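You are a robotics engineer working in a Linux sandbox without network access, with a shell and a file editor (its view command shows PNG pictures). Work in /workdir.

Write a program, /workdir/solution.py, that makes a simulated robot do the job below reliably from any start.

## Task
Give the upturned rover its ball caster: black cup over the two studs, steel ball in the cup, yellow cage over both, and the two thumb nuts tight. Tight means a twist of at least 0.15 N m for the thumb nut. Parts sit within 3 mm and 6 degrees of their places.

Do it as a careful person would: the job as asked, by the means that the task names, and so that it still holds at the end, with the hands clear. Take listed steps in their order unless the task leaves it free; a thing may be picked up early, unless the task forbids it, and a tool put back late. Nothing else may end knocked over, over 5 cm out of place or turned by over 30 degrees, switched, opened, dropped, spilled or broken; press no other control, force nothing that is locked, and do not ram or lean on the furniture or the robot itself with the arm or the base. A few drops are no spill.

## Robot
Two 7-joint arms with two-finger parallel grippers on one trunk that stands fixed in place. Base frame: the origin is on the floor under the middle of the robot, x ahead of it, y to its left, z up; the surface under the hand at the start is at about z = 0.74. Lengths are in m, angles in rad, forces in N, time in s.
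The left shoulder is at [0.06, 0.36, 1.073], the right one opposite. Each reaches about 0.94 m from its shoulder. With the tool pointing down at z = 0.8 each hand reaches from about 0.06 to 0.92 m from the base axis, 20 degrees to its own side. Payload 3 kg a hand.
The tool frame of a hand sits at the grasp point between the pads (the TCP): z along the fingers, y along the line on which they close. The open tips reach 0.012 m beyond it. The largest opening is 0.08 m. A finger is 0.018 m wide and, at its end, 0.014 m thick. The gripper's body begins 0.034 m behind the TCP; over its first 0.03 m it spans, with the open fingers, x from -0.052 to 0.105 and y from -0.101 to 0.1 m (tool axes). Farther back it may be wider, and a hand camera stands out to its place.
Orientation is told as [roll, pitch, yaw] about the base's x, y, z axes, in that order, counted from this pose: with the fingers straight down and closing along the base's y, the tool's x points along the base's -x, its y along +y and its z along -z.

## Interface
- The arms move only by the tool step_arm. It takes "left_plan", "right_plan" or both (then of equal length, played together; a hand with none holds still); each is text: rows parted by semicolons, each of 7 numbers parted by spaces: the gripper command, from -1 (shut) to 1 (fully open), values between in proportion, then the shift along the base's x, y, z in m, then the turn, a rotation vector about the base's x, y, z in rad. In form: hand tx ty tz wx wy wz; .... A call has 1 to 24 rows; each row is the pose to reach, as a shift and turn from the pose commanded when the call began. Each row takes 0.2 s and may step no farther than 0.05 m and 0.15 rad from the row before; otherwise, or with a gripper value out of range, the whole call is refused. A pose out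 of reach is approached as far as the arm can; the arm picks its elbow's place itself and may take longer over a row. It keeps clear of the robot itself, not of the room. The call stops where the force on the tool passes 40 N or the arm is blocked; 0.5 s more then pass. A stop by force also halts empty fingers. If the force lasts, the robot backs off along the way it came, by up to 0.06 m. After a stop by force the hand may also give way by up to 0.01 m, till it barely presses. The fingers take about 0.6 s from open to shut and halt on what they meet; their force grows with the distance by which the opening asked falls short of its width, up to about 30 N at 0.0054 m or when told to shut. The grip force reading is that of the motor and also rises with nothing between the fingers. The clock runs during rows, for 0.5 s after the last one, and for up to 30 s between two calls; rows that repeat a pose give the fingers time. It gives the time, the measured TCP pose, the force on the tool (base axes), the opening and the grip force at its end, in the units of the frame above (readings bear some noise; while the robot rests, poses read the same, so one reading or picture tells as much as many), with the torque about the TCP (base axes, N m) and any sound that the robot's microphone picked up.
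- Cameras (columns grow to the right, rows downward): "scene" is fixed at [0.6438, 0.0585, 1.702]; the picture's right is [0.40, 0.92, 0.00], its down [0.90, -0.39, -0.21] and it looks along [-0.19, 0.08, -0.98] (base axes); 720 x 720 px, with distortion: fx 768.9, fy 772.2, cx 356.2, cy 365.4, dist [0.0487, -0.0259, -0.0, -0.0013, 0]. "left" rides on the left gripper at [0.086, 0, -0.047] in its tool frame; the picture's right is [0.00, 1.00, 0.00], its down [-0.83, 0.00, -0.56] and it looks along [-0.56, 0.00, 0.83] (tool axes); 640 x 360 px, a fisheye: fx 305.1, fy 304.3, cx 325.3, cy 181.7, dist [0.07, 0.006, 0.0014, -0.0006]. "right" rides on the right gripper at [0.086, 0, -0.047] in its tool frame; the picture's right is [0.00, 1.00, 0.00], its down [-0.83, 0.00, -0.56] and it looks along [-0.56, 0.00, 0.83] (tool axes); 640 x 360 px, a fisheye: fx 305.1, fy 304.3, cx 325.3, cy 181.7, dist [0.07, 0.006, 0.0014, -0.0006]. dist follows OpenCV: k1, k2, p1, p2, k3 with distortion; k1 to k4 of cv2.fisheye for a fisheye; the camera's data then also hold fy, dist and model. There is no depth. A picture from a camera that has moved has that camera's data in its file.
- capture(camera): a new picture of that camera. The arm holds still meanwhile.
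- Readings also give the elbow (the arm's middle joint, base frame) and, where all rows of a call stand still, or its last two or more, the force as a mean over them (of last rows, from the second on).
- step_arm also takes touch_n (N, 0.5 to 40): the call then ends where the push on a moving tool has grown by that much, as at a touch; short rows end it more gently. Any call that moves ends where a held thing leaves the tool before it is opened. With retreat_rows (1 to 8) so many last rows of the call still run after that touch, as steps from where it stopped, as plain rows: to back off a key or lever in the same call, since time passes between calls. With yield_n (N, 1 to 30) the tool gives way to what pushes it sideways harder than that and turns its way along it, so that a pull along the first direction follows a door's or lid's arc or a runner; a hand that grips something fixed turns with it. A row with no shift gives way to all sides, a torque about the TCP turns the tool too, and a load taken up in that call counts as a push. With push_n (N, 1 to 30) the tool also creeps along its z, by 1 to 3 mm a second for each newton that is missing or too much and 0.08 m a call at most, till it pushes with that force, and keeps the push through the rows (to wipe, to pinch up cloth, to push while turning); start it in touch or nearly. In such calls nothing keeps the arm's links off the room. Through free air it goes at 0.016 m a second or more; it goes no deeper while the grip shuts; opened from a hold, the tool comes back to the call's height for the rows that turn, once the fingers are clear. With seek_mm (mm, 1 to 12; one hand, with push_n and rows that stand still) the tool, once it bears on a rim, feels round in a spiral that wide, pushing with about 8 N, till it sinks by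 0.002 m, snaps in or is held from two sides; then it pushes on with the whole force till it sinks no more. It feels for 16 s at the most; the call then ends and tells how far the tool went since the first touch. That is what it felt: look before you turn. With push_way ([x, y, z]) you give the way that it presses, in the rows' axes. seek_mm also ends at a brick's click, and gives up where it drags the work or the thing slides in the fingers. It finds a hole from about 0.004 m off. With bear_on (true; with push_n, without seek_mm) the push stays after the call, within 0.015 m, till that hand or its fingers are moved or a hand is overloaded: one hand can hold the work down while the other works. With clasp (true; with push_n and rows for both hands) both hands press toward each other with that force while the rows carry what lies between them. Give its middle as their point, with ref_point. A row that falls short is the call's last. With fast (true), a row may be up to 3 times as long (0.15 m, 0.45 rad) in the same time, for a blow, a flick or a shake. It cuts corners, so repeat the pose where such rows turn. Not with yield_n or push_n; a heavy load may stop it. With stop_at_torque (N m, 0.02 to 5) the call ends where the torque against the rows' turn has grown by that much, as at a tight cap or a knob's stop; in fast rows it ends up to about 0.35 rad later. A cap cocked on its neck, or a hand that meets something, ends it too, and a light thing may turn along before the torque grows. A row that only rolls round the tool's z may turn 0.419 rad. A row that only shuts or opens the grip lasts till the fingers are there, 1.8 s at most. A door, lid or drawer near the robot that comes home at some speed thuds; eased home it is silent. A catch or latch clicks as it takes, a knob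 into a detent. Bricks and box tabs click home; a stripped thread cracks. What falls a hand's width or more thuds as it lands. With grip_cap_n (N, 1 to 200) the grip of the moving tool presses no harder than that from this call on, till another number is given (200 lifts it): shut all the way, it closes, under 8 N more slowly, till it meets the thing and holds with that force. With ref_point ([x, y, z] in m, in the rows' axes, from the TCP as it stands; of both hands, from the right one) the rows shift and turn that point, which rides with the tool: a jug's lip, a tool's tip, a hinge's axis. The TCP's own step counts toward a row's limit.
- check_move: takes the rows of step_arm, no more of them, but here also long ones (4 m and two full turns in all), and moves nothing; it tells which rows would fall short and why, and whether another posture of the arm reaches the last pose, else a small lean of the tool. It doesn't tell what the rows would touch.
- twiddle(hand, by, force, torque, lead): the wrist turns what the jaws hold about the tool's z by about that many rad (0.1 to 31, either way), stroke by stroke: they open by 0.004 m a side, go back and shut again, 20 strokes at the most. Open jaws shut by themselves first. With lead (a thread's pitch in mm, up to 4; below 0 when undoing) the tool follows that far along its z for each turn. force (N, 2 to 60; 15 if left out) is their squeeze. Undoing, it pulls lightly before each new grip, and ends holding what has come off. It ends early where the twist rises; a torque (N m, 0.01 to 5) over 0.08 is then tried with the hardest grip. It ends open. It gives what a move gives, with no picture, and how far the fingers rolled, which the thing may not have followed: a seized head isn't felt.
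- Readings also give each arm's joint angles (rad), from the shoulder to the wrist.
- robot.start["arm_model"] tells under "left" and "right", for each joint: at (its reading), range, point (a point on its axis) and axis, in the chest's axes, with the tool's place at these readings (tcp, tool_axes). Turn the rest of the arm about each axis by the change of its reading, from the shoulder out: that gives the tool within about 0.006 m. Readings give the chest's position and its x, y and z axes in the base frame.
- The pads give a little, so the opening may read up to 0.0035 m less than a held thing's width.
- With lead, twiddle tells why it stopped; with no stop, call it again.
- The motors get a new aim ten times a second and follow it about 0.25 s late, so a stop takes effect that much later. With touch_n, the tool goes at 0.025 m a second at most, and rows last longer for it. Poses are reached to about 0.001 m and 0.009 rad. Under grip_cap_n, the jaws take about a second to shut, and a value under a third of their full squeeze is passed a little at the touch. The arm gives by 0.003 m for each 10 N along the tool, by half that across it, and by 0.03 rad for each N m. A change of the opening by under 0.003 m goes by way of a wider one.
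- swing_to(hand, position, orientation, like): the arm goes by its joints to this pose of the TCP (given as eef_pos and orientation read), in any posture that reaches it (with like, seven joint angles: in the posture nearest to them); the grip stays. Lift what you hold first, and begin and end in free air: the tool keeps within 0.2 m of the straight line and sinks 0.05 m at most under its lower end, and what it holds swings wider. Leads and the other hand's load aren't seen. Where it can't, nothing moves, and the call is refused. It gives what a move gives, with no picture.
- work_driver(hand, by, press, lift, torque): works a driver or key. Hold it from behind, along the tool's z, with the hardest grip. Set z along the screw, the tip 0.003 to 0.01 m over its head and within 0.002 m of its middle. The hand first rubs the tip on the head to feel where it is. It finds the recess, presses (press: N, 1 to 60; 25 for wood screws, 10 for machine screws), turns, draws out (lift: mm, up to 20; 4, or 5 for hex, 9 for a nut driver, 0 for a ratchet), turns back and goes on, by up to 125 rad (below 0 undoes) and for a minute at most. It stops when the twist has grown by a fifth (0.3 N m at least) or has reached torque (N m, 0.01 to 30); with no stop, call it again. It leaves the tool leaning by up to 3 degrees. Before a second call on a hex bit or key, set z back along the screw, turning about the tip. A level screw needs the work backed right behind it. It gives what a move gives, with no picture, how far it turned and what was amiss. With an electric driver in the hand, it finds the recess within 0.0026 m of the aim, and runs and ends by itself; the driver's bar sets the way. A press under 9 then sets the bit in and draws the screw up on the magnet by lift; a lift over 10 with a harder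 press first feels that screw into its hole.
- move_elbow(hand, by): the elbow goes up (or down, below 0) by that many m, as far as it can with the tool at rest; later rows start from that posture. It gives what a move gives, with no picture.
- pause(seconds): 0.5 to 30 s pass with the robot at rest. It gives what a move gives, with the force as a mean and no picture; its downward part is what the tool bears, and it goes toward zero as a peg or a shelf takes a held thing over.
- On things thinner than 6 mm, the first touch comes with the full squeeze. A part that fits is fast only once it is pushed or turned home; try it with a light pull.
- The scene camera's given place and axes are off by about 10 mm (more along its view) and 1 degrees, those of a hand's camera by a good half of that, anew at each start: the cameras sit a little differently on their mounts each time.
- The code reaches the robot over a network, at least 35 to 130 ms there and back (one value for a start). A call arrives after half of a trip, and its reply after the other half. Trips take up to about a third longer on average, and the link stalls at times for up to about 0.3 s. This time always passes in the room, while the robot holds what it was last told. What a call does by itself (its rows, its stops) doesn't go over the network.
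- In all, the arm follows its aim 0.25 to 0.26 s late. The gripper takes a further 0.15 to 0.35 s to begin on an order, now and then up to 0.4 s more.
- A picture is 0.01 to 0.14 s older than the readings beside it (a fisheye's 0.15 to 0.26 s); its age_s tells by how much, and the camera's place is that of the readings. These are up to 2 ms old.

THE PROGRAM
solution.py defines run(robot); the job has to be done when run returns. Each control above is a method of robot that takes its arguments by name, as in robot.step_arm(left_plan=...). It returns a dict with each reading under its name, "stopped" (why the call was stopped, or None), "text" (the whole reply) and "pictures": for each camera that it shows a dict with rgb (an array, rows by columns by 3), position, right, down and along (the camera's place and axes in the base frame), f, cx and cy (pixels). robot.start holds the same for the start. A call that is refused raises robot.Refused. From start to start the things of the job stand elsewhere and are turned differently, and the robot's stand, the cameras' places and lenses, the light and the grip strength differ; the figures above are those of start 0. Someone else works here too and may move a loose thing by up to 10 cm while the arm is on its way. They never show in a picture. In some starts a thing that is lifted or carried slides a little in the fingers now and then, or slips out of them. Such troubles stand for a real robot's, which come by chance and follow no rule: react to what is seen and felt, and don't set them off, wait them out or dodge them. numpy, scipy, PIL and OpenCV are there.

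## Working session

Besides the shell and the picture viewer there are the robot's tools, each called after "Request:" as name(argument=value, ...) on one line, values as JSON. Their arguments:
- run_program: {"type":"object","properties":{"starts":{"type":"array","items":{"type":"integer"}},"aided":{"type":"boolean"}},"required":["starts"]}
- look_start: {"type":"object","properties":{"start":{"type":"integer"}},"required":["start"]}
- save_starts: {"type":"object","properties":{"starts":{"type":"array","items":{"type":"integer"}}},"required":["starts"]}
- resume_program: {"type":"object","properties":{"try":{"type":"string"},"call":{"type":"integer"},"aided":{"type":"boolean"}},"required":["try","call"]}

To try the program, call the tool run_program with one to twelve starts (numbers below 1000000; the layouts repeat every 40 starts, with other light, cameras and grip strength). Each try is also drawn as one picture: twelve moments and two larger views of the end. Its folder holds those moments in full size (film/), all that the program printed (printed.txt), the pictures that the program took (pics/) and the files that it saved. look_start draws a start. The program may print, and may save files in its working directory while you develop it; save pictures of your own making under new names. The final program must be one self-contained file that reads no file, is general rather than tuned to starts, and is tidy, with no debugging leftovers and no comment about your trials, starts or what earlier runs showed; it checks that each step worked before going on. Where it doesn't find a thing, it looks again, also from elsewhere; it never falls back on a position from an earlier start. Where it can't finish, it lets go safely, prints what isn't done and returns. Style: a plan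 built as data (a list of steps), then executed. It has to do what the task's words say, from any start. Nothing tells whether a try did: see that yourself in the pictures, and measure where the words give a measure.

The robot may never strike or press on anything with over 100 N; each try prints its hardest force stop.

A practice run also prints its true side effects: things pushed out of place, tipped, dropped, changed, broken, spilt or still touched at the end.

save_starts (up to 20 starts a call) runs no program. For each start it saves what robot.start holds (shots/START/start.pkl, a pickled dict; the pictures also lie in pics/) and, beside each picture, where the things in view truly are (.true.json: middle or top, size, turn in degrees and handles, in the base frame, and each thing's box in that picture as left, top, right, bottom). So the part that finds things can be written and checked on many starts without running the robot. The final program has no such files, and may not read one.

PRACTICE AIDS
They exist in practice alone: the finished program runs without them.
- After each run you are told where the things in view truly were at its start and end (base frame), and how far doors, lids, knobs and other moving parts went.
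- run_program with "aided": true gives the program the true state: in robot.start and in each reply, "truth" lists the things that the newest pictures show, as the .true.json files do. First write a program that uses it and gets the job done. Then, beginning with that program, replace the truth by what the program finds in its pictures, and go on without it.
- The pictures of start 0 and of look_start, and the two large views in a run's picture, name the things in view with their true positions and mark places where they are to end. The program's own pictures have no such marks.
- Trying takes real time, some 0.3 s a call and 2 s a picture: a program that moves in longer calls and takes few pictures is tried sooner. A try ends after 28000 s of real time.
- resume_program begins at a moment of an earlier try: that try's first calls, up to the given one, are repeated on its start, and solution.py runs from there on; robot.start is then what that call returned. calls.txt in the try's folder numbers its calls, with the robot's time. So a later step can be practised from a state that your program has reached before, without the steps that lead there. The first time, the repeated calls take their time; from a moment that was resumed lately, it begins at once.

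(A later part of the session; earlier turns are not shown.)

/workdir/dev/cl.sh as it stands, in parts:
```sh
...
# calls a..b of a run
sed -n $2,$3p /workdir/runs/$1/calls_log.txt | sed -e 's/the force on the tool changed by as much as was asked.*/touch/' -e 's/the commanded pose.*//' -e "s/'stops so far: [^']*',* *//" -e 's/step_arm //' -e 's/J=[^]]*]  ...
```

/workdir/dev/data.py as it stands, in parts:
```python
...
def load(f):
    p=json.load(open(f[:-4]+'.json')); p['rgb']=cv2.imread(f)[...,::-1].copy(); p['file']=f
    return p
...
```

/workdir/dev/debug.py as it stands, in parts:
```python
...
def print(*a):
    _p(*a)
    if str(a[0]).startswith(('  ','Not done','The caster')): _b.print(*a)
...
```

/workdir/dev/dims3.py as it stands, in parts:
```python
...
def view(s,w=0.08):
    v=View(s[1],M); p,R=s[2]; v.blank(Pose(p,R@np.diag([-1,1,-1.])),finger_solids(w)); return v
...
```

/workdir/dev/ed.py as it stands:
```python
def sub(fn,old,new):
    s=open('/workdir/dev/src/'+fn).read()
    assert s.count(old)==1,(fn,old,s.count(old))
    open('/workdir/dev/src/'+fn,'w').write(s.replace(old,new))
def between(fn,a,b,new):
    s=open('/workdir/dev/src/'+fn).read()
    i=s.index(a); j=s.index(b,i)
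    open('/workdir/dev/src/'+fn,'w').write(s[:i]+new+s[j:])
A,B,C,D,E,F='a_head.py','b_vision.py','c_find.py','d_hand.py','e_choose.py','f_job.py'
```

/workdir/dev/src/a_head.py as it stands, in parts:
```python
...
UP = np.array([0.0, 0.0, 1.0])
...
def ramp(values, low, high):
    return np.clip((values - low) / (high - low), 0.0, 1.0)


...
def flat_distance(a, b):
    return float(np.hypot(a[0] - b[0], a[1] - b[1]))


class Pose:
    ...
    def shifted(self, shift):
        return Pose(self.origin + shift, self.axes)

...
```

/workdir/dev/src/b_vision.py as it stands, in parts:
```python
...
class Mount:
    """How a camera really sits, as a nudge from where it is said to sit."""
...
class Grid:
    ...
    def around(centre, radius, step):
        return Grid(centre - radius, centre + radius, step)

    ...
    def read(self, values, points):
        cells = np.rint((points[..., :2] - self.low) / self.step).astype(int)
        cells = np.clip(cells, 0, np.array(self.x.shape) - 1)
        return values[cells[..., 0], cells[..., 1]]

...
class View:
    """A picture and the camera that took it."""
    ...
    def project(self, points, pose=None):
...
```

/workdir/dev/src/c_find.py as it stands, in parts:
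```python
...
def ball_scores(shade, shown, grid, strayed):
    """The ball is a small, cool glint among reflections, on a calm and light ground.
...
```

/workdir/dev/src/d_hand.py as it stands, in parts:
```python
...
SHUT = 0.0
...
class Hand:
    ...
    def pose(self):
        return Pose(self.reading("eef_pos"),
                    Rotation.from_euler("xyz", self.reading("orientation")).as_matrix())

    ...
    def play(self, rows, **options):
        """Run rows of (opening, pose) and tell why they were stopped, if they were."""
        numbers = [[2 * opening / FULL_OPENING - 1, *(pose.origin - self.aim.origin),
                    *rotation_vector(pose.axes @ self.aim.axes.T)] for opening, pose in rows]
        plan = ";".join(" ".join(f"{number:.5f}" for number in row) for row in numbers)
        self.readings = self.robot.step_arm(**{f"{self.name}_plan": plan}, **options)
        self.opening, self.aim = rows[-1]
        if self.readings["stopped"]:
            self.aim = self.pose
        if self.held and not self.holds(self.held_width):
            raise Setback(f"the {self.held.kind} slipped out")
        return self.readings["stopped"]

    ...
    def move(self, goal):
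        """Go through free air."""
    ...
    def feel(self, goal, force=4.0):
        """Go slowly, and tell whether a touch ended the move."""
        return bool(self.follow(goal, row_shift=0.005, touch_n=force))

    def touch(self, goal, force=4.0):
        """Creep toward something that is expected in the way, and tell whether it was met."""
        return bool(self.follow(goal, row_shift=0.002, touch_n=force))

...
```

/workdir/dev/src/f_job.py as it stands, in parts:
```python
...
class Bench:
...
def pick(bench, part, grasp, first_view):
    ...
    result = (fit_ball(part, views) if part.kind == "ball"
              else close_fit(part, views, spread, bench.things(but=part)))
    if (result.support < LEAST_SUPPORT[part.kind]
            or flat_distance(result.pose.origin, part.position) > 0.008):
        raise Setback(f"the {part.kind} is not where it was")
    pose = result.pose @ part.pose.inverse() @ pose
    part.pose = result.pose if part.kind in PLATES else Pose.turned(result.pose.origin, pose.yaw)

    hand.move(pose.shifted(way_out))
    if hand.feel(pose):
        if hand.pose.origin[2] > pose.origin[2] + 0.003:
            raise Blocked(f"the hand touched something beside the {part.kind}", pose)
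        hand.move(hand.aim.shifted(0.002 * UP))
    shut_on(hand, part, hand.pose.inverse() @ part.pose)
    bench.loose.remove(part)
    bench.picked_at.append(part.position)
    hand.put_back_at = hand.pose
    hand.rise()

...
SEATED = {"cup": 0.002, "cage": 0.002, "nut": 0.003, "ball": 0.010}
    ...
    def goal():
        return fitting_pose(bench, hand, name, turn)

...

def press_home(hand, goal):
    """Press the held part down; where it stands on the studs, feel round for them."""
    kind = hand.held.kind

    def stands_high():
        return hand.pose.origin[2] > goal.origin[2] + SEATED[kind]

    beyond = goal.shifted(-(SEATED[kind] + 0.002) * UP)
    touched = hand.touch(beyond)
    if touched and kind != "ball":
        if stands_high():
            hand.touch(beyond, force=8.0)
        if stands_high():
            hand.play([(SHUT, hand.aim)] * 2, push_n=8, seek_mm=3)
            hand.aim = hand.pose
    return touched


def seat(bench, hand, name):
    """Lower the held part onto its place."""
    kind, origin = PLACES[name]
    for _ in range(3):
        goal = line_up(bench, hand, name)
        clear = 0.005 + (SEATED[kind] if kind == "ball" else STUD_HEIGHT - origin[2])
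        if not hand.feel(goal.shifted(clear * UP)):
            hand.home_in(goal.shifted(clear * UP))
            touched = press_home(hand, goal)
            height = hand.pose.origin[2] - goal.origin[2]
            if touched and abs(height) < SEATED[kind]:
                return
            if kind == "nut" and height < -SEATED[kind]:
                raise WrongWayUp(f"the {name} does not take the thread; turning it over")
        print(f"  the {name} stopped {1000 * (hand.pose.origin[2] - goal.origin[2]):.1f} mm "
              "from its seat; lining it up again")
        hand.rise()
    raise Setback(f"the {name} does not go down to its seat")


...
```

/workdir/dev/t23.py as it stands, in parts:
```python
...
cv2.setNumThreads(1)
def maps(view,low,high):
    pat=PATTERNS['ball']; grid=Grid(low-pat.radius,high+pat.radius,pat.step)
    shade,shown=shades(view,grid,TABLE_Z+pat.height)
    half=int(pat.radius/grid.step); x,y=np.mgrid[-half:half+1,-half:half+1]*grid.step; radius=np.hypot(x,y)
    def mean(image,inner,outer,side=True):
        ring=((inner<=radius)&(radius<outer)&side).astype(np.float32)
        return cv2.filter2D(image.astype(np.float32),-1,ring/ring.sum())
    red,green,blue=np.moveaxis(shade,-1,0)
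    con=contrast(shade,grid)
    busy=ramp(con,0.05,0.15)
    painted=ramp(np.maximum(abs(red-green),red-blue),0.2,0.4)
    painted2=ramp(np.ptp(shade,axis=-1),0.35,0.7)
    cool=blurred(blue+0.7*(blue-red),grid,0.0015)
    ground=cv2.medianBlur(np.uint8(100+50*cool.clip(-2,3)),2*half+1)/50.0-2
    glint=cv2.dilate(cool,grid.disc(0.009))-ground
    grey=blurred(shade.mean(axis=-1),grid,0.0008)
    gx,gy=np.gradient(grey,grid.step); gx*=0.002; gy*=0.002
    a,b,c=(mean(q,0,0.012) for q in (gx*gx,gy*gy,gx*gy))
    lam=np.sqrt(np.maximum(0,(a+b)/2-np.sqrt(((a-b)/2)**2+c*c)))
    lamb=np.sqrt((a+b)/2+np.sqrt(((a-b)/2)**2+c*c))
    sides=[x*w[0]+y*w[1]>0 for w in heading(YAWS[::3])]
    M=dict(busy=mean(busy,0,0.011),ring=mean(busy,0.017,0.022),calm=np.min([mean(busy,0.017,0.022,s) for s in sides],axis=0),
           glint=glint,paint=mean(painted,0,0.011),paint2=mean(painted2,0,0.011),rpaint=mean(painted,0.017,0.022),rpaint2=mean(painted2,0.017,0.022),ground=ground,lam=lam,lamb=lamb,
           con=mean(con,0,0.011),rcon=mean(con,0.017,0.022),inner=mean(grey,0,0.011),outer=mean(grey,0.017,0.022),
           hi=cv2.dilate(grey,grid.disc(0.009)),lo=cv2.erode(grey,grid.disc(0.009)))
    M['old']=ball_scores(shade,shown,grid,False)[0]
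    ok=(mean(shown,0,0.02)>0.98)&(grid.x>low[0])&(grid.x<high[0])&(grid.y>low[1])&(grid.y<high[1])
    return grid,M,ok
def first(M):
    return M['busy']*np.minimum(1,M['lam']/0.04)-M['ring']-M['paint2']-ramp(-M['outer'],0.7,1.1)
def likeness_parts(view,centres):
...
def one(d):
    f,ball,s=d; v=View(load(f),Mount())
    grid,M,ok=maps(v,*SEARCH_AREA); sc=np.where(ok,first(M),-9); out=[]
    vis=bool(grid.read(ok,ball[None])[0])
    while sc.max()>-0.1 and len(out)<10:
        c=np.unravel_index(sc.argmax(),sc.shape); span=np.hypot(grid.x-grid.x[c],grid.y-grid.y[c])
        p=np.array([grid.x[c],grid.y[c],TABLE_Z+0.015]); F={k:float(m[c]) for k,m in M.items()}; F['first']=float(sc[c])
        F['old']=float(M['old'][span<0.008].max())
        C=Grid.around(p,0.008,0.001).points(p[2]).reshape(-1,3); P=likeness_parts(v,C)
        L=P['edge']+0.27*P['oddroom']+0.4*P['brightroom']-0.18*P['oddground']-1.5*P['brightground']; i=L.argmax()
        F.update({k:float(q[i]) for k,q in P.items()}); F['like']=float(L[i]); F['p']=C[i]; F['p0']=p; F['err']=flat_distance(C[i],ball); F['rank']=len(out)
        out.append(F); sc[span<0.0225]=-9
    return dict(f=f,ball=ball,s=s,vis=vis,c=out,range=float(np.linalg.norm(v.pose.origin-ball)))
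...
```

```bash
cd /workdir/dev; for d in ../runs/03[36]*; do if grep -q seek_mm $d/calls_log.txt; then echo $(basename $d); grep -B3 seek_mm $d/calls_log.txt | sed -E 's/J=\[[^]]*\]//; s/E=\[[^]]*\]//; s/step_arm//; s/the force on the tool changed.*/touch/; s/o=\[[^]]*\]//; s/T=\[[^]]*\]//; s/the commanded pose.*//' | cut -c1-270; fi; done
```

```text
033_start125
#563 t=915.5 pause {'seconds': 0.5} []
#564 t=917.3  {'touch_n': 4.0} right rows=9 p=[0.7307, -0.1156, 0.8283]  F=[-0.1, -0.1, -0.6]  w=0.0244   ["stopped in row 6 (right hand): touch
#565 t=918.6  {'touch_n': 8.0} right rows=6 p=[0.7307, -0.1156, 0.8283]  F=[-0.3, 0.0, 0.3]  w=0.0244   ["stopped in row 4 (right hand): touch
#566 t=921.6  {'push_n': 8, 'seek_mm': 3} right rows=2 p=[0.7299, -0.1142, 0.8165]  F=[0.0, -0.3, 0.6]  w=0.0244   ['the right tool went since the first touch: [-0.0003, 0.0, -0.0108]', 'stopped in row 2 (right hand): it sank and bears again, or is held from two sides; 
033_start126
#229 t=357.8  {} right rows=1 p=[0.775, -0.3663, 0.8415]  F=[0.0, -0.1, -0.3]  w=0.0385   []
#230 t=359.4  {'touch_n': 4.0} right rows=14 p=[0.7753, -0.366, 0.8372]  F=[-0.9, -0.8, -1.8]  w=0.0385   ["stopped in row 5 (right hand): touch
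#231 t=360.9  {'touch_n': 8.0} right rows=11 p=[0.7747, -0.3675, 0.8368]  F=[0.9, 0.3, -0.2]  w=0.0385   ["stopped in row 4 (right hand): touch
#232 t=379.0  {'push_n': 8, 'seek_mm': 3} right rows=2 p=[0.7739, -0.3705, 0.819]  F=[1.9, -9.3, 6.6]  w=0.0385   ['the right tool went since the first touch: [-0.0013, -0.0023, -0.0001]']
033_start130
#128 t=203.5  {} right rows=1 p=[0.7452, -0.1932, 0.8418]  F=[0.5, -0.3, -0.2]  w=0.0386   []
#129 t=205.0  {'touch_n': 4.0} right rows=14 p=[0.7453, -0.1934, 0.8381]  F=[0.5, 0.1, -0.5]  w=0.0386   ["stopped in row 4 (right hand): touch
#130 t=206.3  {'touch_n': 8.0} right rows=12 p=[0.7458, -0.1936, 0.8372]  F=[0.7, 0.2, -0.2]  w=0.0386   ["stopped in row 4 (right hand): touch
#131 t=224.6  {'push_n': 8, 'seek_mm': 3} right rows=2 p=[0.7417, -0.193, 0.8191]  F=[7.8, 2.5, 6.0]  w=0.0386   ['the right tool went since the first touch: [-0.0043, 0.0002, -0.0008]']
033_start131
#61 t=95.2  {} left rows=1 p=[0.6057, -0.1655, 0.8378]  F=[0.3, 0.2, -0.8]  w=0.0292   []
#62 t=96.9  {'touch_n': 4.0} left rows=17 p=[0.6062, -0.1655, 0.8341]  F=[0.6, -0.5, -0.2]  w=0.0292   ["stopped in row 5 (left hand): touch
#63 t=98.5  {'touch_n': 8.0} left rows=15 p=[0.6066, -0.1658, 0.8339]  F=[-0.4, 0.9, 0.9]  w=0.0292   ["stopped in row 5 (left hand): touch
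#64 t=104.4  {'push_n': 8, 'seek_mm': 3} left rows=2 p=[0.6064, -0.1691, 0.8249]  F=[0.4, -0.6, 0.9]  w=0.0292   ['the left tool went since the first touch: [0.0, -0.0025, -0.0088]', 'stopped in row 2 (left hand): it sank and bears again, or is held from two sides; 
--
#132 t=204.5 pause {'seconds': 0.5} []
#133 t=206.1  {'touch_n': 4.0} right rows=14 p=[0.6058, -0.1657, 0.8375]  F=[0.4, -0.3, 0.9]  w=0.0387   ["stopped in row 5 (right hand): touch
#134 t=207.4  {'touch_n': 8.0} right rows=11 p=[0.606, -0.166, 0.8371]  F=[0.6, 0.0, 0.3]  w=0.0387   ["stopped in row 3 (right hand): touch
#135 t=221.2  {'push_n': 8, 'seek_mm': 3} right rows=2 p=[0.6052, -0.1667, 0.8197]  F=[0.6, -0.2, 0.8]  w=0.0387   ['the right tool went since the first touch: [-0.0011, -0.0009, 0.0]', 'stopped in row 2 (right hand): it sank and bears again, or is held from two sides; 
--
#164 t=261.0 pause {'seconds': 0.5} []
#165 t=262.8  {'touch_n': 4.0} left rows=9 p=[0.575, -0.1305, 0.8282]  F=[-0.1, -0.2, -0.1]  w=0.024   ["stopped in row 5 (left hand): touch
#166 t=264.4  {'touch_n': 8.0} left rows=6 p=[0.5751, -0.1306, 0.8281]  F=[1.5, -0.1, -0.4]  w=0.024   ["stopped in row 4 (left hand): touch
#167 t=270.9  {'push_n': 8, 'seek_mm': 3} left rows=2 p=[0.5725, -0.1257, 0.8221]  F=[-0.1, -1.2, -0.5]  w=0.024   ['the left tool went since the first touch: [-0.0026, 0.0048, -0.006]', 'stopped in row 2 (left hand): it sank and bears again, or is held from two sides; 
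--
#293 t=511.0 pause {'seconds': 0.5} []
#294 t=512.8  {'touch_n': 4.0} right rows=9 p=[0.6377, -0.2083, 0.8269]  F=[0.9, 0.1, 0.2]  w=0.0247   ["stopped in row 6 (right hand): touch
#295 t=514.1  {'touch_n': 8.0} right rows=6 p=[0.6378, -0.2094, 0.8263]  F=[-1.4, -0.2, -0.4]  w=0.0243   ["stopped in row 4 (right hand): touch
#296 t=524.1  {'push_n': 8, 'seek_mm': 3} right rows=2 p=[0.637, -0.2144, 0.8218]  F=[-5.3, -1.9, 2.3]  w=0.0243   ['the right tool went since the first touch: [-0.0011, -0.0051, -0.0052]', 'stopped in row 2 (right hand): it sank and bears again, or is held from two sid
036_start132
#222 t=370.3 pause {'seconds': 0.5} []
#223 t=372.1  {'touch_n': 4.0} right rows=9 p=[0.8236, -0.2558, 0.8274]  F=[-0.8, 0.6, 0.2]  w=0.0246   ["stopped in row 6 (right hand): touch
#224 t=373.7  {'touch_n': 8.0} right rows=6 p=[0.8247, -0.256, 0.8272]  F=[0.9, 0.0, 0.2]  w=0.0246   ["stopped in row 5 (right hand): touch
#225 t=377.5  {'push_n': 8, 'seek_mm': 3} right rows=2 p=[0.8243, -0.2536, 0.8213]  F=[0.1, -0.1, 0.8]  w=0.0241   ['the right tool went since the first touch: [-0.0001, 0.0022, -0.006]', 'stopped in row 2 (right hand): it sank and bears again, or is held from two sides
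036_start134
#208 t=319.4 pause {'seconds': 0.5} []
#209 t=320.8  {'touch_n': 4.0} right rows=14 p=[0.7753, -0.2547, 0.837]  F=[0.3, 0.0, 0.3]  w=0.0387   ["stopped in row 4 (right hand): touch
#210 t=322.1  {'touch_n': 8.0} right rows=11 p=[0.7766, -0.2545, 0.8369]  F=[-0.1, -0.4, -0.3]  w=0.0387   ["stopped in row 4 (right hand): touch
#211 t=327.0  {'push_n': 8, 'seek_mm': 3} right rows=2 p=[0.7755, -0.2529, 0.819]  F=[0.6, -1.0, -0.1]  w=0.0387   ['the right tool went since the first touch: [-0.0008, 0.0018, -0.0178]', 'stopped in row 2 (right hand): it sank and bears again, or is held from two side
--
#281 t=425.7 pause {'seconds': 0.5} []
#282 t=427.2  {'touch_n': 4.0} right rows=9 p=[0.7315, -0.3135, 0.8321]  F=[-0.5, 0.4, -0.1]  w=0.0244   ["stopped in row 5 (right hand): touch
#283 t=428.6  {'touch_n': 8.0} right rows=6 p=[0.7318, -0.3129, 0.832]  F=[-0.6, 0.8, -0.7]  w=0.0244   ["stopped in row 4 (right hand): touch
#284 t=431.4  {'push_n': 8, 'seek_mm': 3} right rows=2 p=[0.7328, -0.3119, 0.826]  F=[0.5, -1.4, 0.5]  w=0.0244   ['the right tool went since the first touch: [0.0011, 0.0008, -0.0061]', 'stopped in row 2 (right hand): it sank and bears again, or is held from two sides;
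036_start135
#140 t=219.0 pause {'seconds': 0.5} []
#141 t=220.5  {'touch_n': 4.0} right rows=14 p=[0.6742, -0.091, 0.8368]  F=[1.0, 1.0, -0.1]  w=0.0384   ["stopped in row 5 (right hand): touch
#142 t=221.9  {'touch_n': 8.0} right rows=11 p=[0.6746, -0.0908, 0.8368]  F=[-1.4, -0.4, 0.0]  w=0.0384   ["stopped in row 4 (right hand): touch
#143 t=227.4  {'push_n': 8, 'seek_mm': 3} right rows=2 p=[0.6752, -0.0921, 0.8189]  F=[-0.6, 0.6, -0.7]  w=0.0384   ['the right tool went since the first touch: [0.0004, -0.0016, -0.0177]', 'stopped in row 2 (right hand): it sank and bears again, or is held from two sid
036_start136
#196 t=303.5  {} right rows=1 p=[0.6879, -0.1564, 0.8419]  F=[0.5, -0.2, -1.3]  w=0.0387   []
#197 t=305.0  {'touch_n': 4.0} right rows=14 p=[0.6876, -0.1563, 0.8362]  F=[0.1, -0.8, 0.1]  w=0.0387   ["stopped in row 5 (right hand): touch
#198 t=306.3  {'touch_n': 8.0} right rows=11 p=[0.688, -0.156, 0.8356]  F=[0.0, -0.5, -0.2]  w=0.0387   ["stopped in row 3 (right hand): touch
#199 t=324.4  {'push_n': 8, 'seek_mm': 3} right rows=2 p=[0.6867, -0.1584, 0.8175]  F=[1.6, 0.4, 7.7]  w=0.0387   ['the right tool went since the first touch: [-0.0012, -0.0036, -0.001]']
036_start137
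#168 t=278.4  {} right rows=1 p=[0.6358, -0.2055, 0.8425]  F=[0.0, -0.2, -0.8]  w=0.0372   []
#169 t=279.8  {'touch_n': 4.0} right rows=14 p=[0.636, -0.2055, 0.8372]  F=[-0.4, -0.7, -1.1]  w=0.0372   ["stopped in row 4 (right hand): touch
#170 t=281.2  {'touch_n': 8.0} right rows=11 p=[0.6361, -0.2051, 0.8372]  F=[0.2, -0.6, 0.1]  w=0.0372   ["stopped in row 4 (right hand): touch
#171 t=286.7  {'push_n': 8, 'seek_mm': 3} right rows=2 p=[0.6358, -0.2046, 0.8194]  F=[0.3, -0.4, 1.0]  w=0.0372   ['the right tool went since the first touch: [-0.0002, 0.0002, -0.0179]', 'stopped in row 2 (right hand): it sank and bears again, or is held from two side
036_start138
#135 t=213.5 pause {'seconds': 0.5} []
#136 t=215.3  {'touch_n': 4.0} left rows=9 p=[0.6094, -0.0652, 0.8257]  F=[-0.6, 0.4, 0.3]  w=0.0248   ["stopped in row 6 (left hand): touch
#137 t=216.6  {'touch_n': 8.0} left rows=5 p=[0.6089, -0.0647, 0.8246]  F=[-1.7, 1.2, -0.8]  w=0.0249   ["stopped in row 4 (left hand): touch
#138 t=222.7  {'push_n': 8, 'seek_mm': 3} left rows=2 p=[0.6072, -0.0625, 0.8198]  F=[-0.1, 0.1, 0.3]  w=0.0243   ['the left tool went since the first touch: [-0.002, 0.0022, -0.0051]', 'stopped in row 2 (left hand): it sank and bears again, or is held from two sides; 
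036_start139
#105 t=157.3  {} left rows=1 p=[0.7234, 0.0324, 0.8416]  F=[-0.5, -0.1, -0.4]  w=0.0387   []
#106 t=158.8  {'touch_n': 4.0} left rows=14 p=[0.7233, 0.0322, 0.838]  F=[0.0, 0.8, 0.5]  w=0.0387   ["stopped in row 4 (left hand): touch
#107 t=160.2  {'touch_n': 8.0} left rows=12 p=[0.7239, 0.0318, 0.8372]  F=[-0.5, 0.4, -0.9]  w=0.0387   ["stopped in row 4 (left hand): touch
#108 t=173.2  {'push_n': 8, 'seek_mm': 3} left rows=2 p=[0.7183, 0.0371, 0.8195]  F=[-0.4, 1.0, 0.6]  w=0.0387   ['the left tool went since the first touch: [-0.0061, 0.0052, -0.0002]', 'stopped in row 2 (left hand): it sank and bears again, or is held from two sides; 
036_start142
#118 t=167.7  {} left rows=1 p=[0.5896, -0.1668, 0.8427]  F=[-0.7, -0.9, -0.5]  w=0.0389   []
#119 t=169.3  {'touch_n': 4.0} left rows=14 p=[0.5907, -0.1665, 0.8374]  F=[-0.5, 0.3, 0.3]  w=0.0389   ["stopped in row 5 (left hand): touch
#120 t=170.8  {'touch_n': 8.0} left rows=12 p=[0.5905, -0.1668, 0.8366]  F=[-0.4, -0.2, -0.1]  w=0.0389   ["stopped in row 5 (left hand): touch
#121 t=183.1  {'push_n': 8, 'seek_mm': 3} left rows=2 p=[0.5818, -0.1669, 0.8184]  F=[1.7, -0.9, 5.2]  w=0.0389   ['the left tool went since the first touch: [-0.0091, 0.0003, -0.0007]']
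--
#251 t=412.6  {} left rows=1 p=[0.629, -0.1829, 0.8324]  F=[0.5, -0.2, -0.1]  w=0.025   []
#252 t=414.4  {'touch_n': 4.0} left rows=9 p=[0.6288, -0.1837, 0.8261]  F=[-0.3, 0.2, -0.3]  w=0.0249   ["stopped in row 6 (left hand): touch
#253 t=415.9  {'touch_n': 8.0} left rows=6 p=[0.6288, -0.1838, 0.8254]  F=[0.5, 0.8, -0.7]  w=0.0249   ["stopped in row 4 (left hand): touch
#254 t=430.7  {'push_n': 8, 'seek_mm': 3} left rows=2 p=[0.6268, -0.1851, 0.8212]  F=[-0.2, 0.0, -0.2]  w=0.0247   ['the left tool went since the first touch: [-0.0019, -0.0013, 0.0]', 'stopped in row 2 (left hand): it sank and bears again, or is held from two sides; 
```

```bash
cd /workdir/dev; cp -r src src_bak_036; python - <<'EOF'
from ed import *
between(F,'def press_home','def seat(','''def press_home(hand, goal):
    """Press the held part down; where it stays on top of the studs, feel round for them."""
    kind = hand.held.kind
    touched = hand.touch(goal.shifted(-(SEATED[kind] + 0.002) * UP))
    for search in ({}, {"seek_mm": 3}) if touched and kind != "ball" else ():
        if hand.pose.origin[2] > goal.origin[2] + SEATED[kind]:
            hand.play([(SHUT, hand.aim)] * 12, push_n=8, **search)
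            hand.aim = hand.pose
    return touched


''')
sub(F,'''    hand.move(pose.shifted(way_out))
    if hand.feel(pose):
''','''    hand.move(pose.shifted(way_out))
    if hand.feel(pose.shifted(way_out / 5)) or hand.touch(pose):
''')
EOF
cat /tmp/bash_jobs.1000/7d2388cee540/stdout; cat /tmp/bash_jobs.1000/7d2388cee540/rc
```

```text
cat: /tmp/bash_jobs.1000/7d2388cee540/rc: No such file or directory
```

```bash
cd /workdir/dev; python - <<'EOF'
from ed import *
between(F,'def press_home','def seat(','''def press_home(hand, goal):
    """Press the held part down; where it stays on top of the studs, feel round for them."""
    kind = hand.held.kind

    def push_if_high(rows, **options):
        if hand.pose.origin[2] > goal.origin[2] + SEATED[kind]:
            hand.play([(SHUT, hand.aim)] * rows, push_n=8, **options)
            hand.aim = hand.pose

    touched = hand.touch(goal.shifted(-(SEATED[kind] + 0.002) * UP))
    if touched and kind != "ball":
        push_if_high(12)
        push_if_high(2, seek_mm=3)
    return touched


''')
EOF
cat /tmp/bash_jobs.1000/7d2388cee540/stdout
cat > t24.py <<'EOF'
from fv import *
from scipy.optimize import minimize
R=pickle.load(open('/tmp/ballfeat.pkl','rb'))
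rows=[]
for i,r in enumerate(R):
    near=[c for c in r['c'] if c['err']<0.03]
    pos=max(near,key=lambda c:c['like']) if near else None
    r['pos']=pos
    for c in r['c']:
        c['img']=i; c['y']=1 if c is pos else (0 if c['err']>0.04 else -1)
        rows.append(c)
def cat(r): return 'scene' if 'scene' in r['f'] else 'near' if r['range']<0.33 else 'mid' if r['range']<0.48 else 'far'
def tile(r,c,S=80):
    v=View(load(r['f']),Mount()); px=v.project(c); h=0.035*v.lens['f']/np.linalg.norm(v.pose.origin-c)
    M=np.float32([[S/2/h,0,S/2-px[0]*S/2/h],[0,S/2/h,S/2-px[1]*S/2/h]])
    return cv2.warpAffine(v.rgb,M,(S,S),flags=cv2.INTER_CUBIC)
def sheet(T,fn='/tmp/o.png',n=15):
    while len(T)%n: T.append(0*T[0])
    cv2.imwrite(fn,np.vstack([np.hstack(T[i:i+n]) for i in range(0,len(T),n)])[...,::-1].clip(0,255).astype(np.uint8))
if __name__=='__main__':
    for k in ('scene','near','mid','far'):
        V=[r for r in R if cat(r)==k and r['vis']]
        print(k,len(V),'cand',np.mean([r['pos'] is not None for r in V]).round(3),'rank0',np.mean([r['pos'] is not None and r['pos']['rank']==0 for r in V]).round(3),
              'old ok',np.mean([r['pos'] is not None and r['pos']['old']>0.08 and r['pos']['old']+r['pos']['like']>0.85 for r in V]).round(3))
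    P=[c for c in rows if c['y']==1 and c['like']>0.3]; N=[c for c in rows if c['y']==0]
    print(len(P),len(N))
    for k in P[0]:
        if k in('p','p0'): continue
        print(f'{k:12s}',np.nanpercentile([c[k] for c in P],[1,5,50,95,99]).round(2),np.nanpercentile([c[k] for c in N],[1,5,50,95,99,99.9]).round(2))
EOF
python t24.py
```

```text
820.7022013664246
scene 221 cand 0.9 rank0 0.231 old ok 0.828
near 357 cand 0.961 rank0 0.266 old ok 0.804
mid 483 cand 0.909 rank0 0.313 old ok 0.797
far 192 cand 0.901 rank0 0.286 old ok 0.802
1186 14217
busy         [0.56 0.66 0.82 0.9  0.93] [0.45 0.5  0.69 0.9  0.94 0.97]
ring         [0.02 0.04 0.12 0.32 0.4 ] [0.   0.01 0.19 0.36 0.44 0.52]
calm         [-0.    0.    0.02  0.2   0.27] [-0.    0.    0.08  0.25  0.32  0.42]
glint        [-0.08  0.22  0.69  1.1   1.21] [-0.17 -0.08  0.16  0.78  1.07  1.61]
paint        [-0.   -0.    0.    0.06  0.11] [-0.   -0.    0.    0.11  0.3   0.47]
paint2       [-0.   -0.    0.    0.06  0.11] [-0.   -0.    0.    0.06  0.15  0.28]
rpaint       [-0.   -0.    0.    0.07  0.22] [-0.   -0.    0.    0.16  0.38  0.76]
rpaint2      [-0.   -0.    0.    0.01  0.09] [-0.   -0.    0.    0.11  0.39  0.91]
ground       [-0.66 -0.54 -0.18  0.04  0.14] [-1.   -0.82 -0.26  0.16  0.42  0.56]
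lam          [0.06 0.09 0.15 0.22 0.24] [0.04 0.04 0.1  0.22 0.28 0.33]
lamb         [0.11 0.13 0.21 0.3  0.35] [0.1  0.12 0.22 0.42 0.52 0.62]
con          [0.12 0.15 0.24 0.32 0.35] [0.11 0.12 0.21 0.36 0.44 0.52]
rcon         [0.03 0.03 0.05 0.1  0.13] [0.01 0.02 0.07 0.13 0.16 0.22]
inner        [-0.76 -0.46 -0.2  -0.03  0.04] [-1.3  -1.12 -0.6  -0.15 -0.05  0.04]
outer        [-0.68 -0.55 -0.23  0.01  0.13] [-0.71 -0.7  -0.38  0.11  0.22  0.35]
hi           [-0.27  0.18  0.41  0.56  0.63] [-0.65 -0.47  0.    0.27  0.39  0.51]
lo           [-1.6  -1.28 -0.8  -0.49 -0.36] [-2.42 -2.2  -1.36 -0.61 -0.45 -0.28]
old          [-0.2  -0.03  0.49  0.75  0.8 ] [-0.99 -0.46 -0.11  0.29  0.42  0.52]
first        [0.36 0.45 0.67 0.79 0.83] [0.31 0.35 0.47 0.75 0.86 0.92]
edge         [0.23 0.31 0.59 0.87 0.93] [0.1  0.15 0.33 0.63 0.77 0.86]
oddroom      [0.48 0.54 0.71 0.85 0.92] [0.22 0.34 0.78 0.99 1.   1.  ]
brightroom   [0.   0.09 0.28 0.43 0.56] [0.   0.   0.   0.76 0.91 0.98]
oddground    [0.05 0.08 0.19 0.44 0.56] [0.03 0.08 0.35 0.71 0.86 0.96]
brightground [0.   0.   0.01 0.06 0.09] [0.   0.   0.01 0.18 0.27 0.35]
pixel        [0. 0. 0. 0. 0.] [0. 0. 0. 0. 0. 0.]
like         [0.41 0.5  0.84 1.11 1.2 ] [0.18 0.25 0.48 0.76 0.87 1.02]
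err          [0.   0.   0.01 0.02 0.03] [0.05 0.08 0.26 0.56 0.7  0.82]
rank         [0.   0.   1.   5.   8.15] [0. 0. 5. 9. 9. 9.]
img          [  11.85   66.25  752.5  1510.5  1559.15] [  15.16   79.    786.   1492.   1555.   1570.  ]
y            [1. 1. 1. 1. 1.] [0. 0. 0. 0. 0. 0.]
```

```bash
cd /workdir/dev; cat > t25.py <<'EOF'
from t24 import *
for c in rows:
    c['hi-out']=c['hi']-c['outer']; c['in-out']=c['inner']-c['outer']; c['out-lo']=c['outer']-c['lo']; c['iso']=c['lam']/max(c['lamb'],1e-3) if np.isfinite(c['lamb']) else 0
    c['|in-out|']=abs(c['in-out']); c['hi-in']=c['hi']-c['inner']; c['in-lo']=c['inner']-c['lo']
    c['|br|']=abs(c['brightroom']-0.28); c['|or|']=abs(c['oddroom']-0.7)
    c['G']=float(ramp(c['glint'],0.15,0.65)); c['H']=float(ramp(c['hi-out'],0.15,0.6)); c['Hi']=float(ramp(c['hi-in'],0.25,0.6))
    c['dark']=float(ramp(-c['inner'],0.3,0.8)); c['dk2']=float(ramp(-c['in-out'],0.1,0.4))
use=[c for c in rows if c['y']>=0 and np.isfinite(c['lamb'])]
y=np.array([c['y'] for c in use])
def train(keys,l2=0.02):
    X=np.array([[c[k] for k in keys]+[1] for c in use]); w=np.zeros(X.shape[1]); sd=X.std(0); sd[-1]=0
    for it in range(25):
        p=1/(1+np.exp(-(X@w).clip(-30,30))); H=(X.T*(p*(1-p)))@X+np.diag(l2*100*sd**2+1e-6); w-=np.linalg.solve(H,X.T@(p-y)+l2*100*sd**2*w)
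    z=X@w; return w,z,np.logaddexp(0,np.where(y==1,-z,z)).sum()
def report(z):
    for fp in (3,15,50): 
        th=np.sort(z[y==0])[-fp]; print(f'   fp {fp}: th {th:.2f} recall {(z[y==1]>th).mean():.3f}',end='')
    print()
def greedy(allk,n):
    keys=[]
    for _ in range(n):
        k=min((k for k in allk if k not in keys),key=lambda k:train(keys+[k])[2]); keys.append(k); w,z,L=train(keys); print(k,round(L,1),w.round(1),end=''); report(z)
    return keys,w,z
S1=['busy','ring','calm','glint','paint','paint2','rpaint','rpaint2','ground','lam','lamb','con','rcon','inner','outer','hi','lo','hi-out','in-out','out-lo','iso','|in-out|','hi-in','in-lo','G','H','Hi','dark','dk2']
S2=['edge','oddroom','brightroom','oddground','brightground','like','|br|','|or|']
if __name__=='__main__':
    report(np.array([c['old']+c['like'] for c in use]))
    greedy(S1,7); keys,w,z=greedy(S1+S2,9)
    iP=[i for i in np.argsort(z) if y[i]==1][:60]; iN=[i for i in np.argsort(-z) if y[i]==0][:45]
    T=[]
    for i in iP+iN:
        t=tile(R[use[i]['img']],use[i]['p']); cv2.putText(t,f'{z[i]:.1f}',(2,12),0,0.4,(255,0,0),1); T.append(t)
    sheet(T)
EOF
python t25.py
```

```text
   fp 3: th 1.44 recall 0.347   fp 15: th 1.27 recall 0.543   fp 50: th 1.18 recall 0.659
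hi 1721.3 [15.6 -5.8]   fp 3: th 2.91 recall 0.053   fp 15: th 2.23 recall 0.152   fp 50: th 1.20 recall 0.376
dk2 1323.1 [14.6 -4.3 -4.4]   fp 3: th 3.69 recall 0.045   fp 15: th 2.01 recall 0.373   fp 50: th 0.89 recall 0.661
iso 1150.5 [14.2 -4.   5.  -7.5]   fp 3: th 3.72 recall 0.108   fp 15: th 1.54 recall 0.594   fp 50: th 0.44 recall 0.798
busy 1081.8 [ 12.8  -4.2   4.3   6.3 -11.3]   fp 3: th 2.95 recall 0.320   fp 15: th 1.40 recall 0.667   fp 50: th 0.32 recall 0.826
lamb 975.2 [ 13.1  -4.1   1.8  12.9 -17.  -11.1]   fp 3: th 2.74 recall 0.400   fp 15: th 1.27 recall 0.759   fp 50: th 0.15 recall 0.878
G 923.5 [ 12.   -2.7   2.2  12.  -19.8   2.  -11.2]   fp 3: th 3.49 recall 0.265   fp 15: th 1.40 recall 0.753   fp 50: th -0.01 recall 0.888
rpaint2 891.5 [ 11.6  -2.9   1.8  12.7 -19.8   2.  -10.9 -11.2]   fp 3: th 3.54 recall 0.273   fp 15: th 1.35 recall 0.778   fp 50: th -0.04 recall 0.895
hi 1721.3 [15.6 -5.8]   fp 3: th 2.91 recall 0.053   fp 15: th 2.23 recall 0.152   fp 50: th 1.20 recall 0.376
like 1299.6 [ 12.6   7.9 -10.2]   fp 3: th 3.45 recall 0.186   fp 15: th 1.95 recall 0.455   fp 50: th 0.79 recall 0.660
dk2 992.8 [10.3  8.1 -4.3 -8.4]   fp 3: th 2.21 recall 0.564   fp 15: th 1.52 recall 0.690   fp 50: th 0.37 recall 0.835
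|br| 841.7 [ 8.7  8.  -3.8 -9.  -6.4]   fp 3: th 2.25 recall 0.669   fp 15: th 0.81 recall 0.841   fp 50: th -0.22 recall 0.906
oddground 790.0 [ 8.3  7.4 -3.4 -9.7 -4.4 -4.6]   fp 3: th 1.34 recall 0.819   fp 15: th 0.49 recall 0.873   fp 50: th -0.27 recall 0.914
iso 766.9 [ 8.4  6.4 -3.2 -9.8 -4.2  2.4 -5.6]   fp 3: th 0.72 recall 0.872   fp 15: th 0.23 recall 0.903   fp 50: th -0.44 recall 0.922
G 746.6 [ 7.4  6.6 -2.4 -8.4 -4.2  3.   1.5 -7.1]   fp 3: th 1.08 recall 0.845   fp 15: th 0.28 recall 0.901   fp 50: th -0.51 recall 0.929
lamb 727.8 [ 8.2  6.6 -1.8 -8.6 -3.2  2.2  1.9 -8.2 -5.7]   fp 3: th 1.38 recall 0.834   fp 15: th 0.34 recall 0.905   fp 50: th -0.55 recall 0.933
busy 708.9 [  7.9   5.3  -2.2  -8.1  -3.7   1.2   1.7 -13.2   6.4  -7.6]   fp 3: th 1.46 recall 0.835   fp 15: th 0.18 recall 0.916   fp 50: th -0.62 recall 0.933
```

View /tmp/o.png

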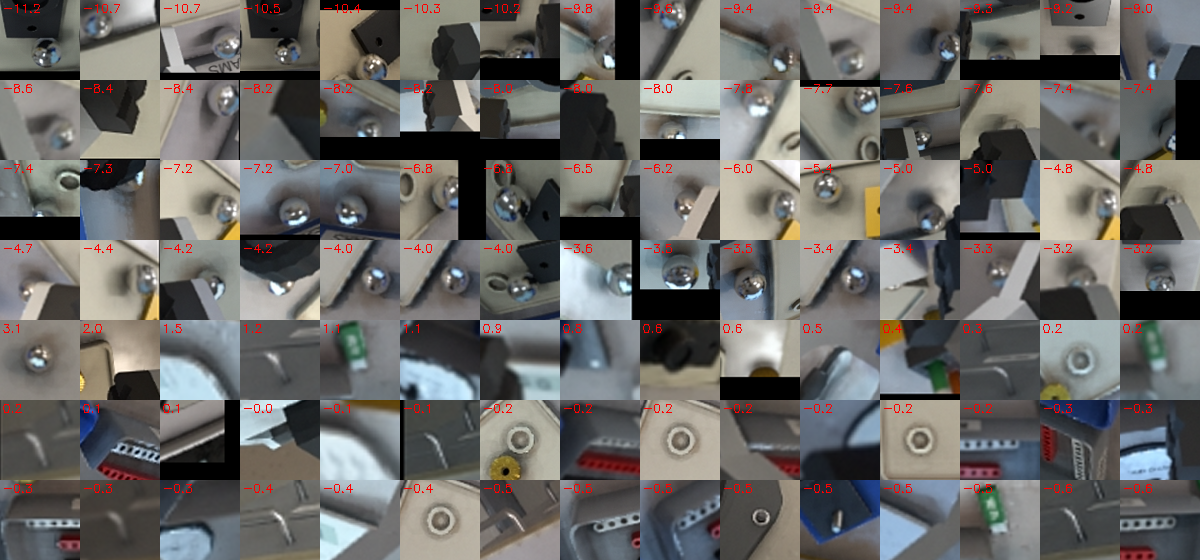

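```bash
cd /workdir/dev; python - <<'EOF'
s=open('t23.py').read()
s=s.replace("M['old']=ball_scores(shade,shown,grid,False)[0]","""M['head']=np.full_like(grey,shades_head(view)); M['iso']=lam/np.maximum(np.nan_to_num(lamb),0.01)
    M['old']=M['iso']*0""")
s=s.replace("def maps(","""def shades_head(view):
    pixels = np.log(view.rgb[::4, ::4].reshape(-1, 3) + 12.0)
    plain = pixels[np.ptp(pixels, axis=1) < 0.3]
    brightness = plain.mean(axis=1)
    return np.log(267.)-np.median(plain[brightness >= np.median(brightness)], axis=0).mean()
def maps(""")
s=s.replace("return M['busy']*np.minimum(1,M['lam']/0.04)-M['ring']-M['paint2']-ramp(-M['outer'],0.7,1.1)",
 "return 0.7*ramp(M['hi'],-0.1,np.minimum(0.4,M['head']))+0.3*ramp(M['glint'],0.15,0.65)+M['busy']+0.6*M['iso']-0.6*ramp(M['outer']-M['inner'],0.1,0.4)-0.7*M['ring']-M['paint2']-0.7*M['rpaint2']-0.8")
s=s.replace("len(out)<10","len(out)<8").replace("Grid.around(p,0.008,0.001)","Grid.around(p,0.009,0.001)")
s=s.replace("F['like']=float(L[i]);","F['like']=float(L[i]); F.update({k+'0':F[k] for k in M}); F.update({k:float(grid.read(m,C[i][None])[0]) for k,m in M.items()}); F['first1']=float(grid.read(first(M),C[i][None])[0]); F['shift']=flat_distance(C[i],p);")
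s=s.replace("lamb=np.sqrt((a+b)/2+np.sqrt(((a-b)/2)**2+c*c))","lamb=np.sqrt(np.maximum(0,(a+b)/2+np.sqrt(((a-b)/2)**2+c*c)))")
open('t23.py','w').write(s)
EOF
OMP_NUM_THREADS=1 python t23.py 1
```

```text
Still running in the background as job /tmp/bash_jobs.1000/6e0a9e0d8a93 (pid 11800).
```

```bash
cd /workdir/dev; python t24.py | head -5; python - <<'EOF'
s=open('t25.py').read()
s=s.replace("c['dark']=","c['Hn']=float(ramp(c['hi'],-0.1,min(0.4,c['head']))); c['Hn2']=float(ramp(c['hi'],0.0,min(0.5,c['head']))); c['dark']=")
s=s.replace("'dark','dk2']","'dark','dk2','Hn','Hn2','head']").replace("'|br|','|or|']","'|br|','|or|','first','first1','shift']")
s=s.replace("report(np.array([c['old']+c['like'] for c in use]))","report(np.array([c['first']+c['like'] for c in use])); report(np.array([c['first1']+c['like'] for c in use]))")
open('t25.py','w').write(s)
EOF
python t25.py
```

```text
scene 221 cand 0.914 rank0 0.905 old ok 0.0
near 357 cand 0.969 rank0 0.908 old ok 0.0
mid 483 cand 0.932 rank0 0.874 old ok 0.0
far 192 cand 0.938 rank0 0.865 old ok 0.0
1218 11170
   fp 3: th 2.10 recall 0.503   fp 15: th 1.99 recall 0.664   fp 50: th 1.83 recall 0.815
   fp 3: th 2.05 recall 0.393   fp 15: th 1.90 recall 0.617   fp 50: th 1.70 recall 0.810
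Hn2 2452.2 [ 7.  -6.5]   fp 3: th 0.50 recall 0.000   fp 15: th 0.50 recall 0.000   fp 50: th 0.50 recall 0.000
busy 1836.2 [  7.9   7.4 -11.8]   fp 3: th 2.31 recall 0.024   fp 15: th 1.59 recall 0.224   fp 50: th 1.20 recall 0.355
lamb 1356.0 [  8.4  15.3 -24.3 -12.4]   fp 3: th 2.76 recall 0.103   fp 15: th 2.24 recall 0.220   fp 50: th 1.03 recall 0.590
dk2 1183.8 [  7.4  18.1 -25.9  -5.  -12.7]   fp 3: th 3.04 recall 0.135   fp 15: th 1.77 recall 0.485   fp 50: th 1.07 recall 0.658
rpaint2 1002.9 [  7.2  17.9 -23.1  -5.9 -21.9 -12.5]   fp 3: th 2.53 recall 0.409   fp 15: th 1.60 recall 0.638   fp 50: th 0.72 recall 0.783
in-lo 909.7 [  7.6  18.6 -13.4  -6.3 -20.2  -5.  -12.1]   fp 3: th 2.00 recall 0.608   fp 15: th 1.08 recall 0.765   fp 50: th 0.49 recall 0.827
iso 839.7 [  8.   15.9  -9.7  -6.8 -20.4  -5.1   3.8 -13.6]   fp 3: th 2.91 recall 0.469   fp 15: th 1.23 recall 0.772   fp 50: th 0.35 recall 0.858
first 1050.2 [ 12.1 -12.6]   fp 3: th 2.67 recall 0.520   fp 15: th 1.41 recall 0.700   fp 50: th 0.35 recall 0.800
like 858.4 [ 10.2   6.5 -15.2]   fp 3: th 3.02 recall 0.561   fp 15: th 1.64 recall 0.734   fp 50: th 0.47 recall 0.828
|br| 683.2 [  8.9   7.3  -9.  -12.7]   fp 3: th 2.91 recall 0.670   fp 15: th 1.25 recall 0.822   fp 50: th -0.08 recall 0.901
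oddground 593.5 [  8.3   7.   -9.5  -5.9 -10.1]   fp 3: th 2.40 recall 0.765   fp 15: th 0.79 recall 0.882   fp 50: th -0.19 recall 0.920
|in-out| 559.7 [ 7.7  7.6 -9.2 -5.2 -5.7 -9.2]   fp 3: th 2.29 recall 0.782   fp 15: th 0.67 recall 0.896   fp 50: th -0.37 recall 0.932
Hn2 529.2 [ 6.1  7.  -9.5 -5.3 -5.6  2.7 -8.9]   fp 3: th 1.98 recall 0.823   fp 15: th 0.57 recall 0.906   fp 50: th -0.51 recall 0.938
rpaint 519.0 [ 6.   6.9 -9.8 -5.1 -5.1  2.9 -8.2 -8.8]   fp 3: th 2.11 recall 0.813   fp 15: th 0.46 recall 0.912   fp 50: th -0.57 recall 0.940
Hn 509.2 [ 6.1  7.  -9.7 -5.  -5.2  5.9 -8.3 -3.5 -8.2]   fp 3: th 2.05 recall 0.825   fp 15: th 0.46 recall 0.908   fp 50: th -0.56 recall 0.938
first1 501.2 [ 5.   6.8 -9.3 -5.1 -4.5  6.3 -7.7 -4.7  1.5 -7.6]   fp 3: th 1.99 recall 0.838   fp 15: th 0.48 recall 0.911   fp 50: th -0.59 recall 0.940
```

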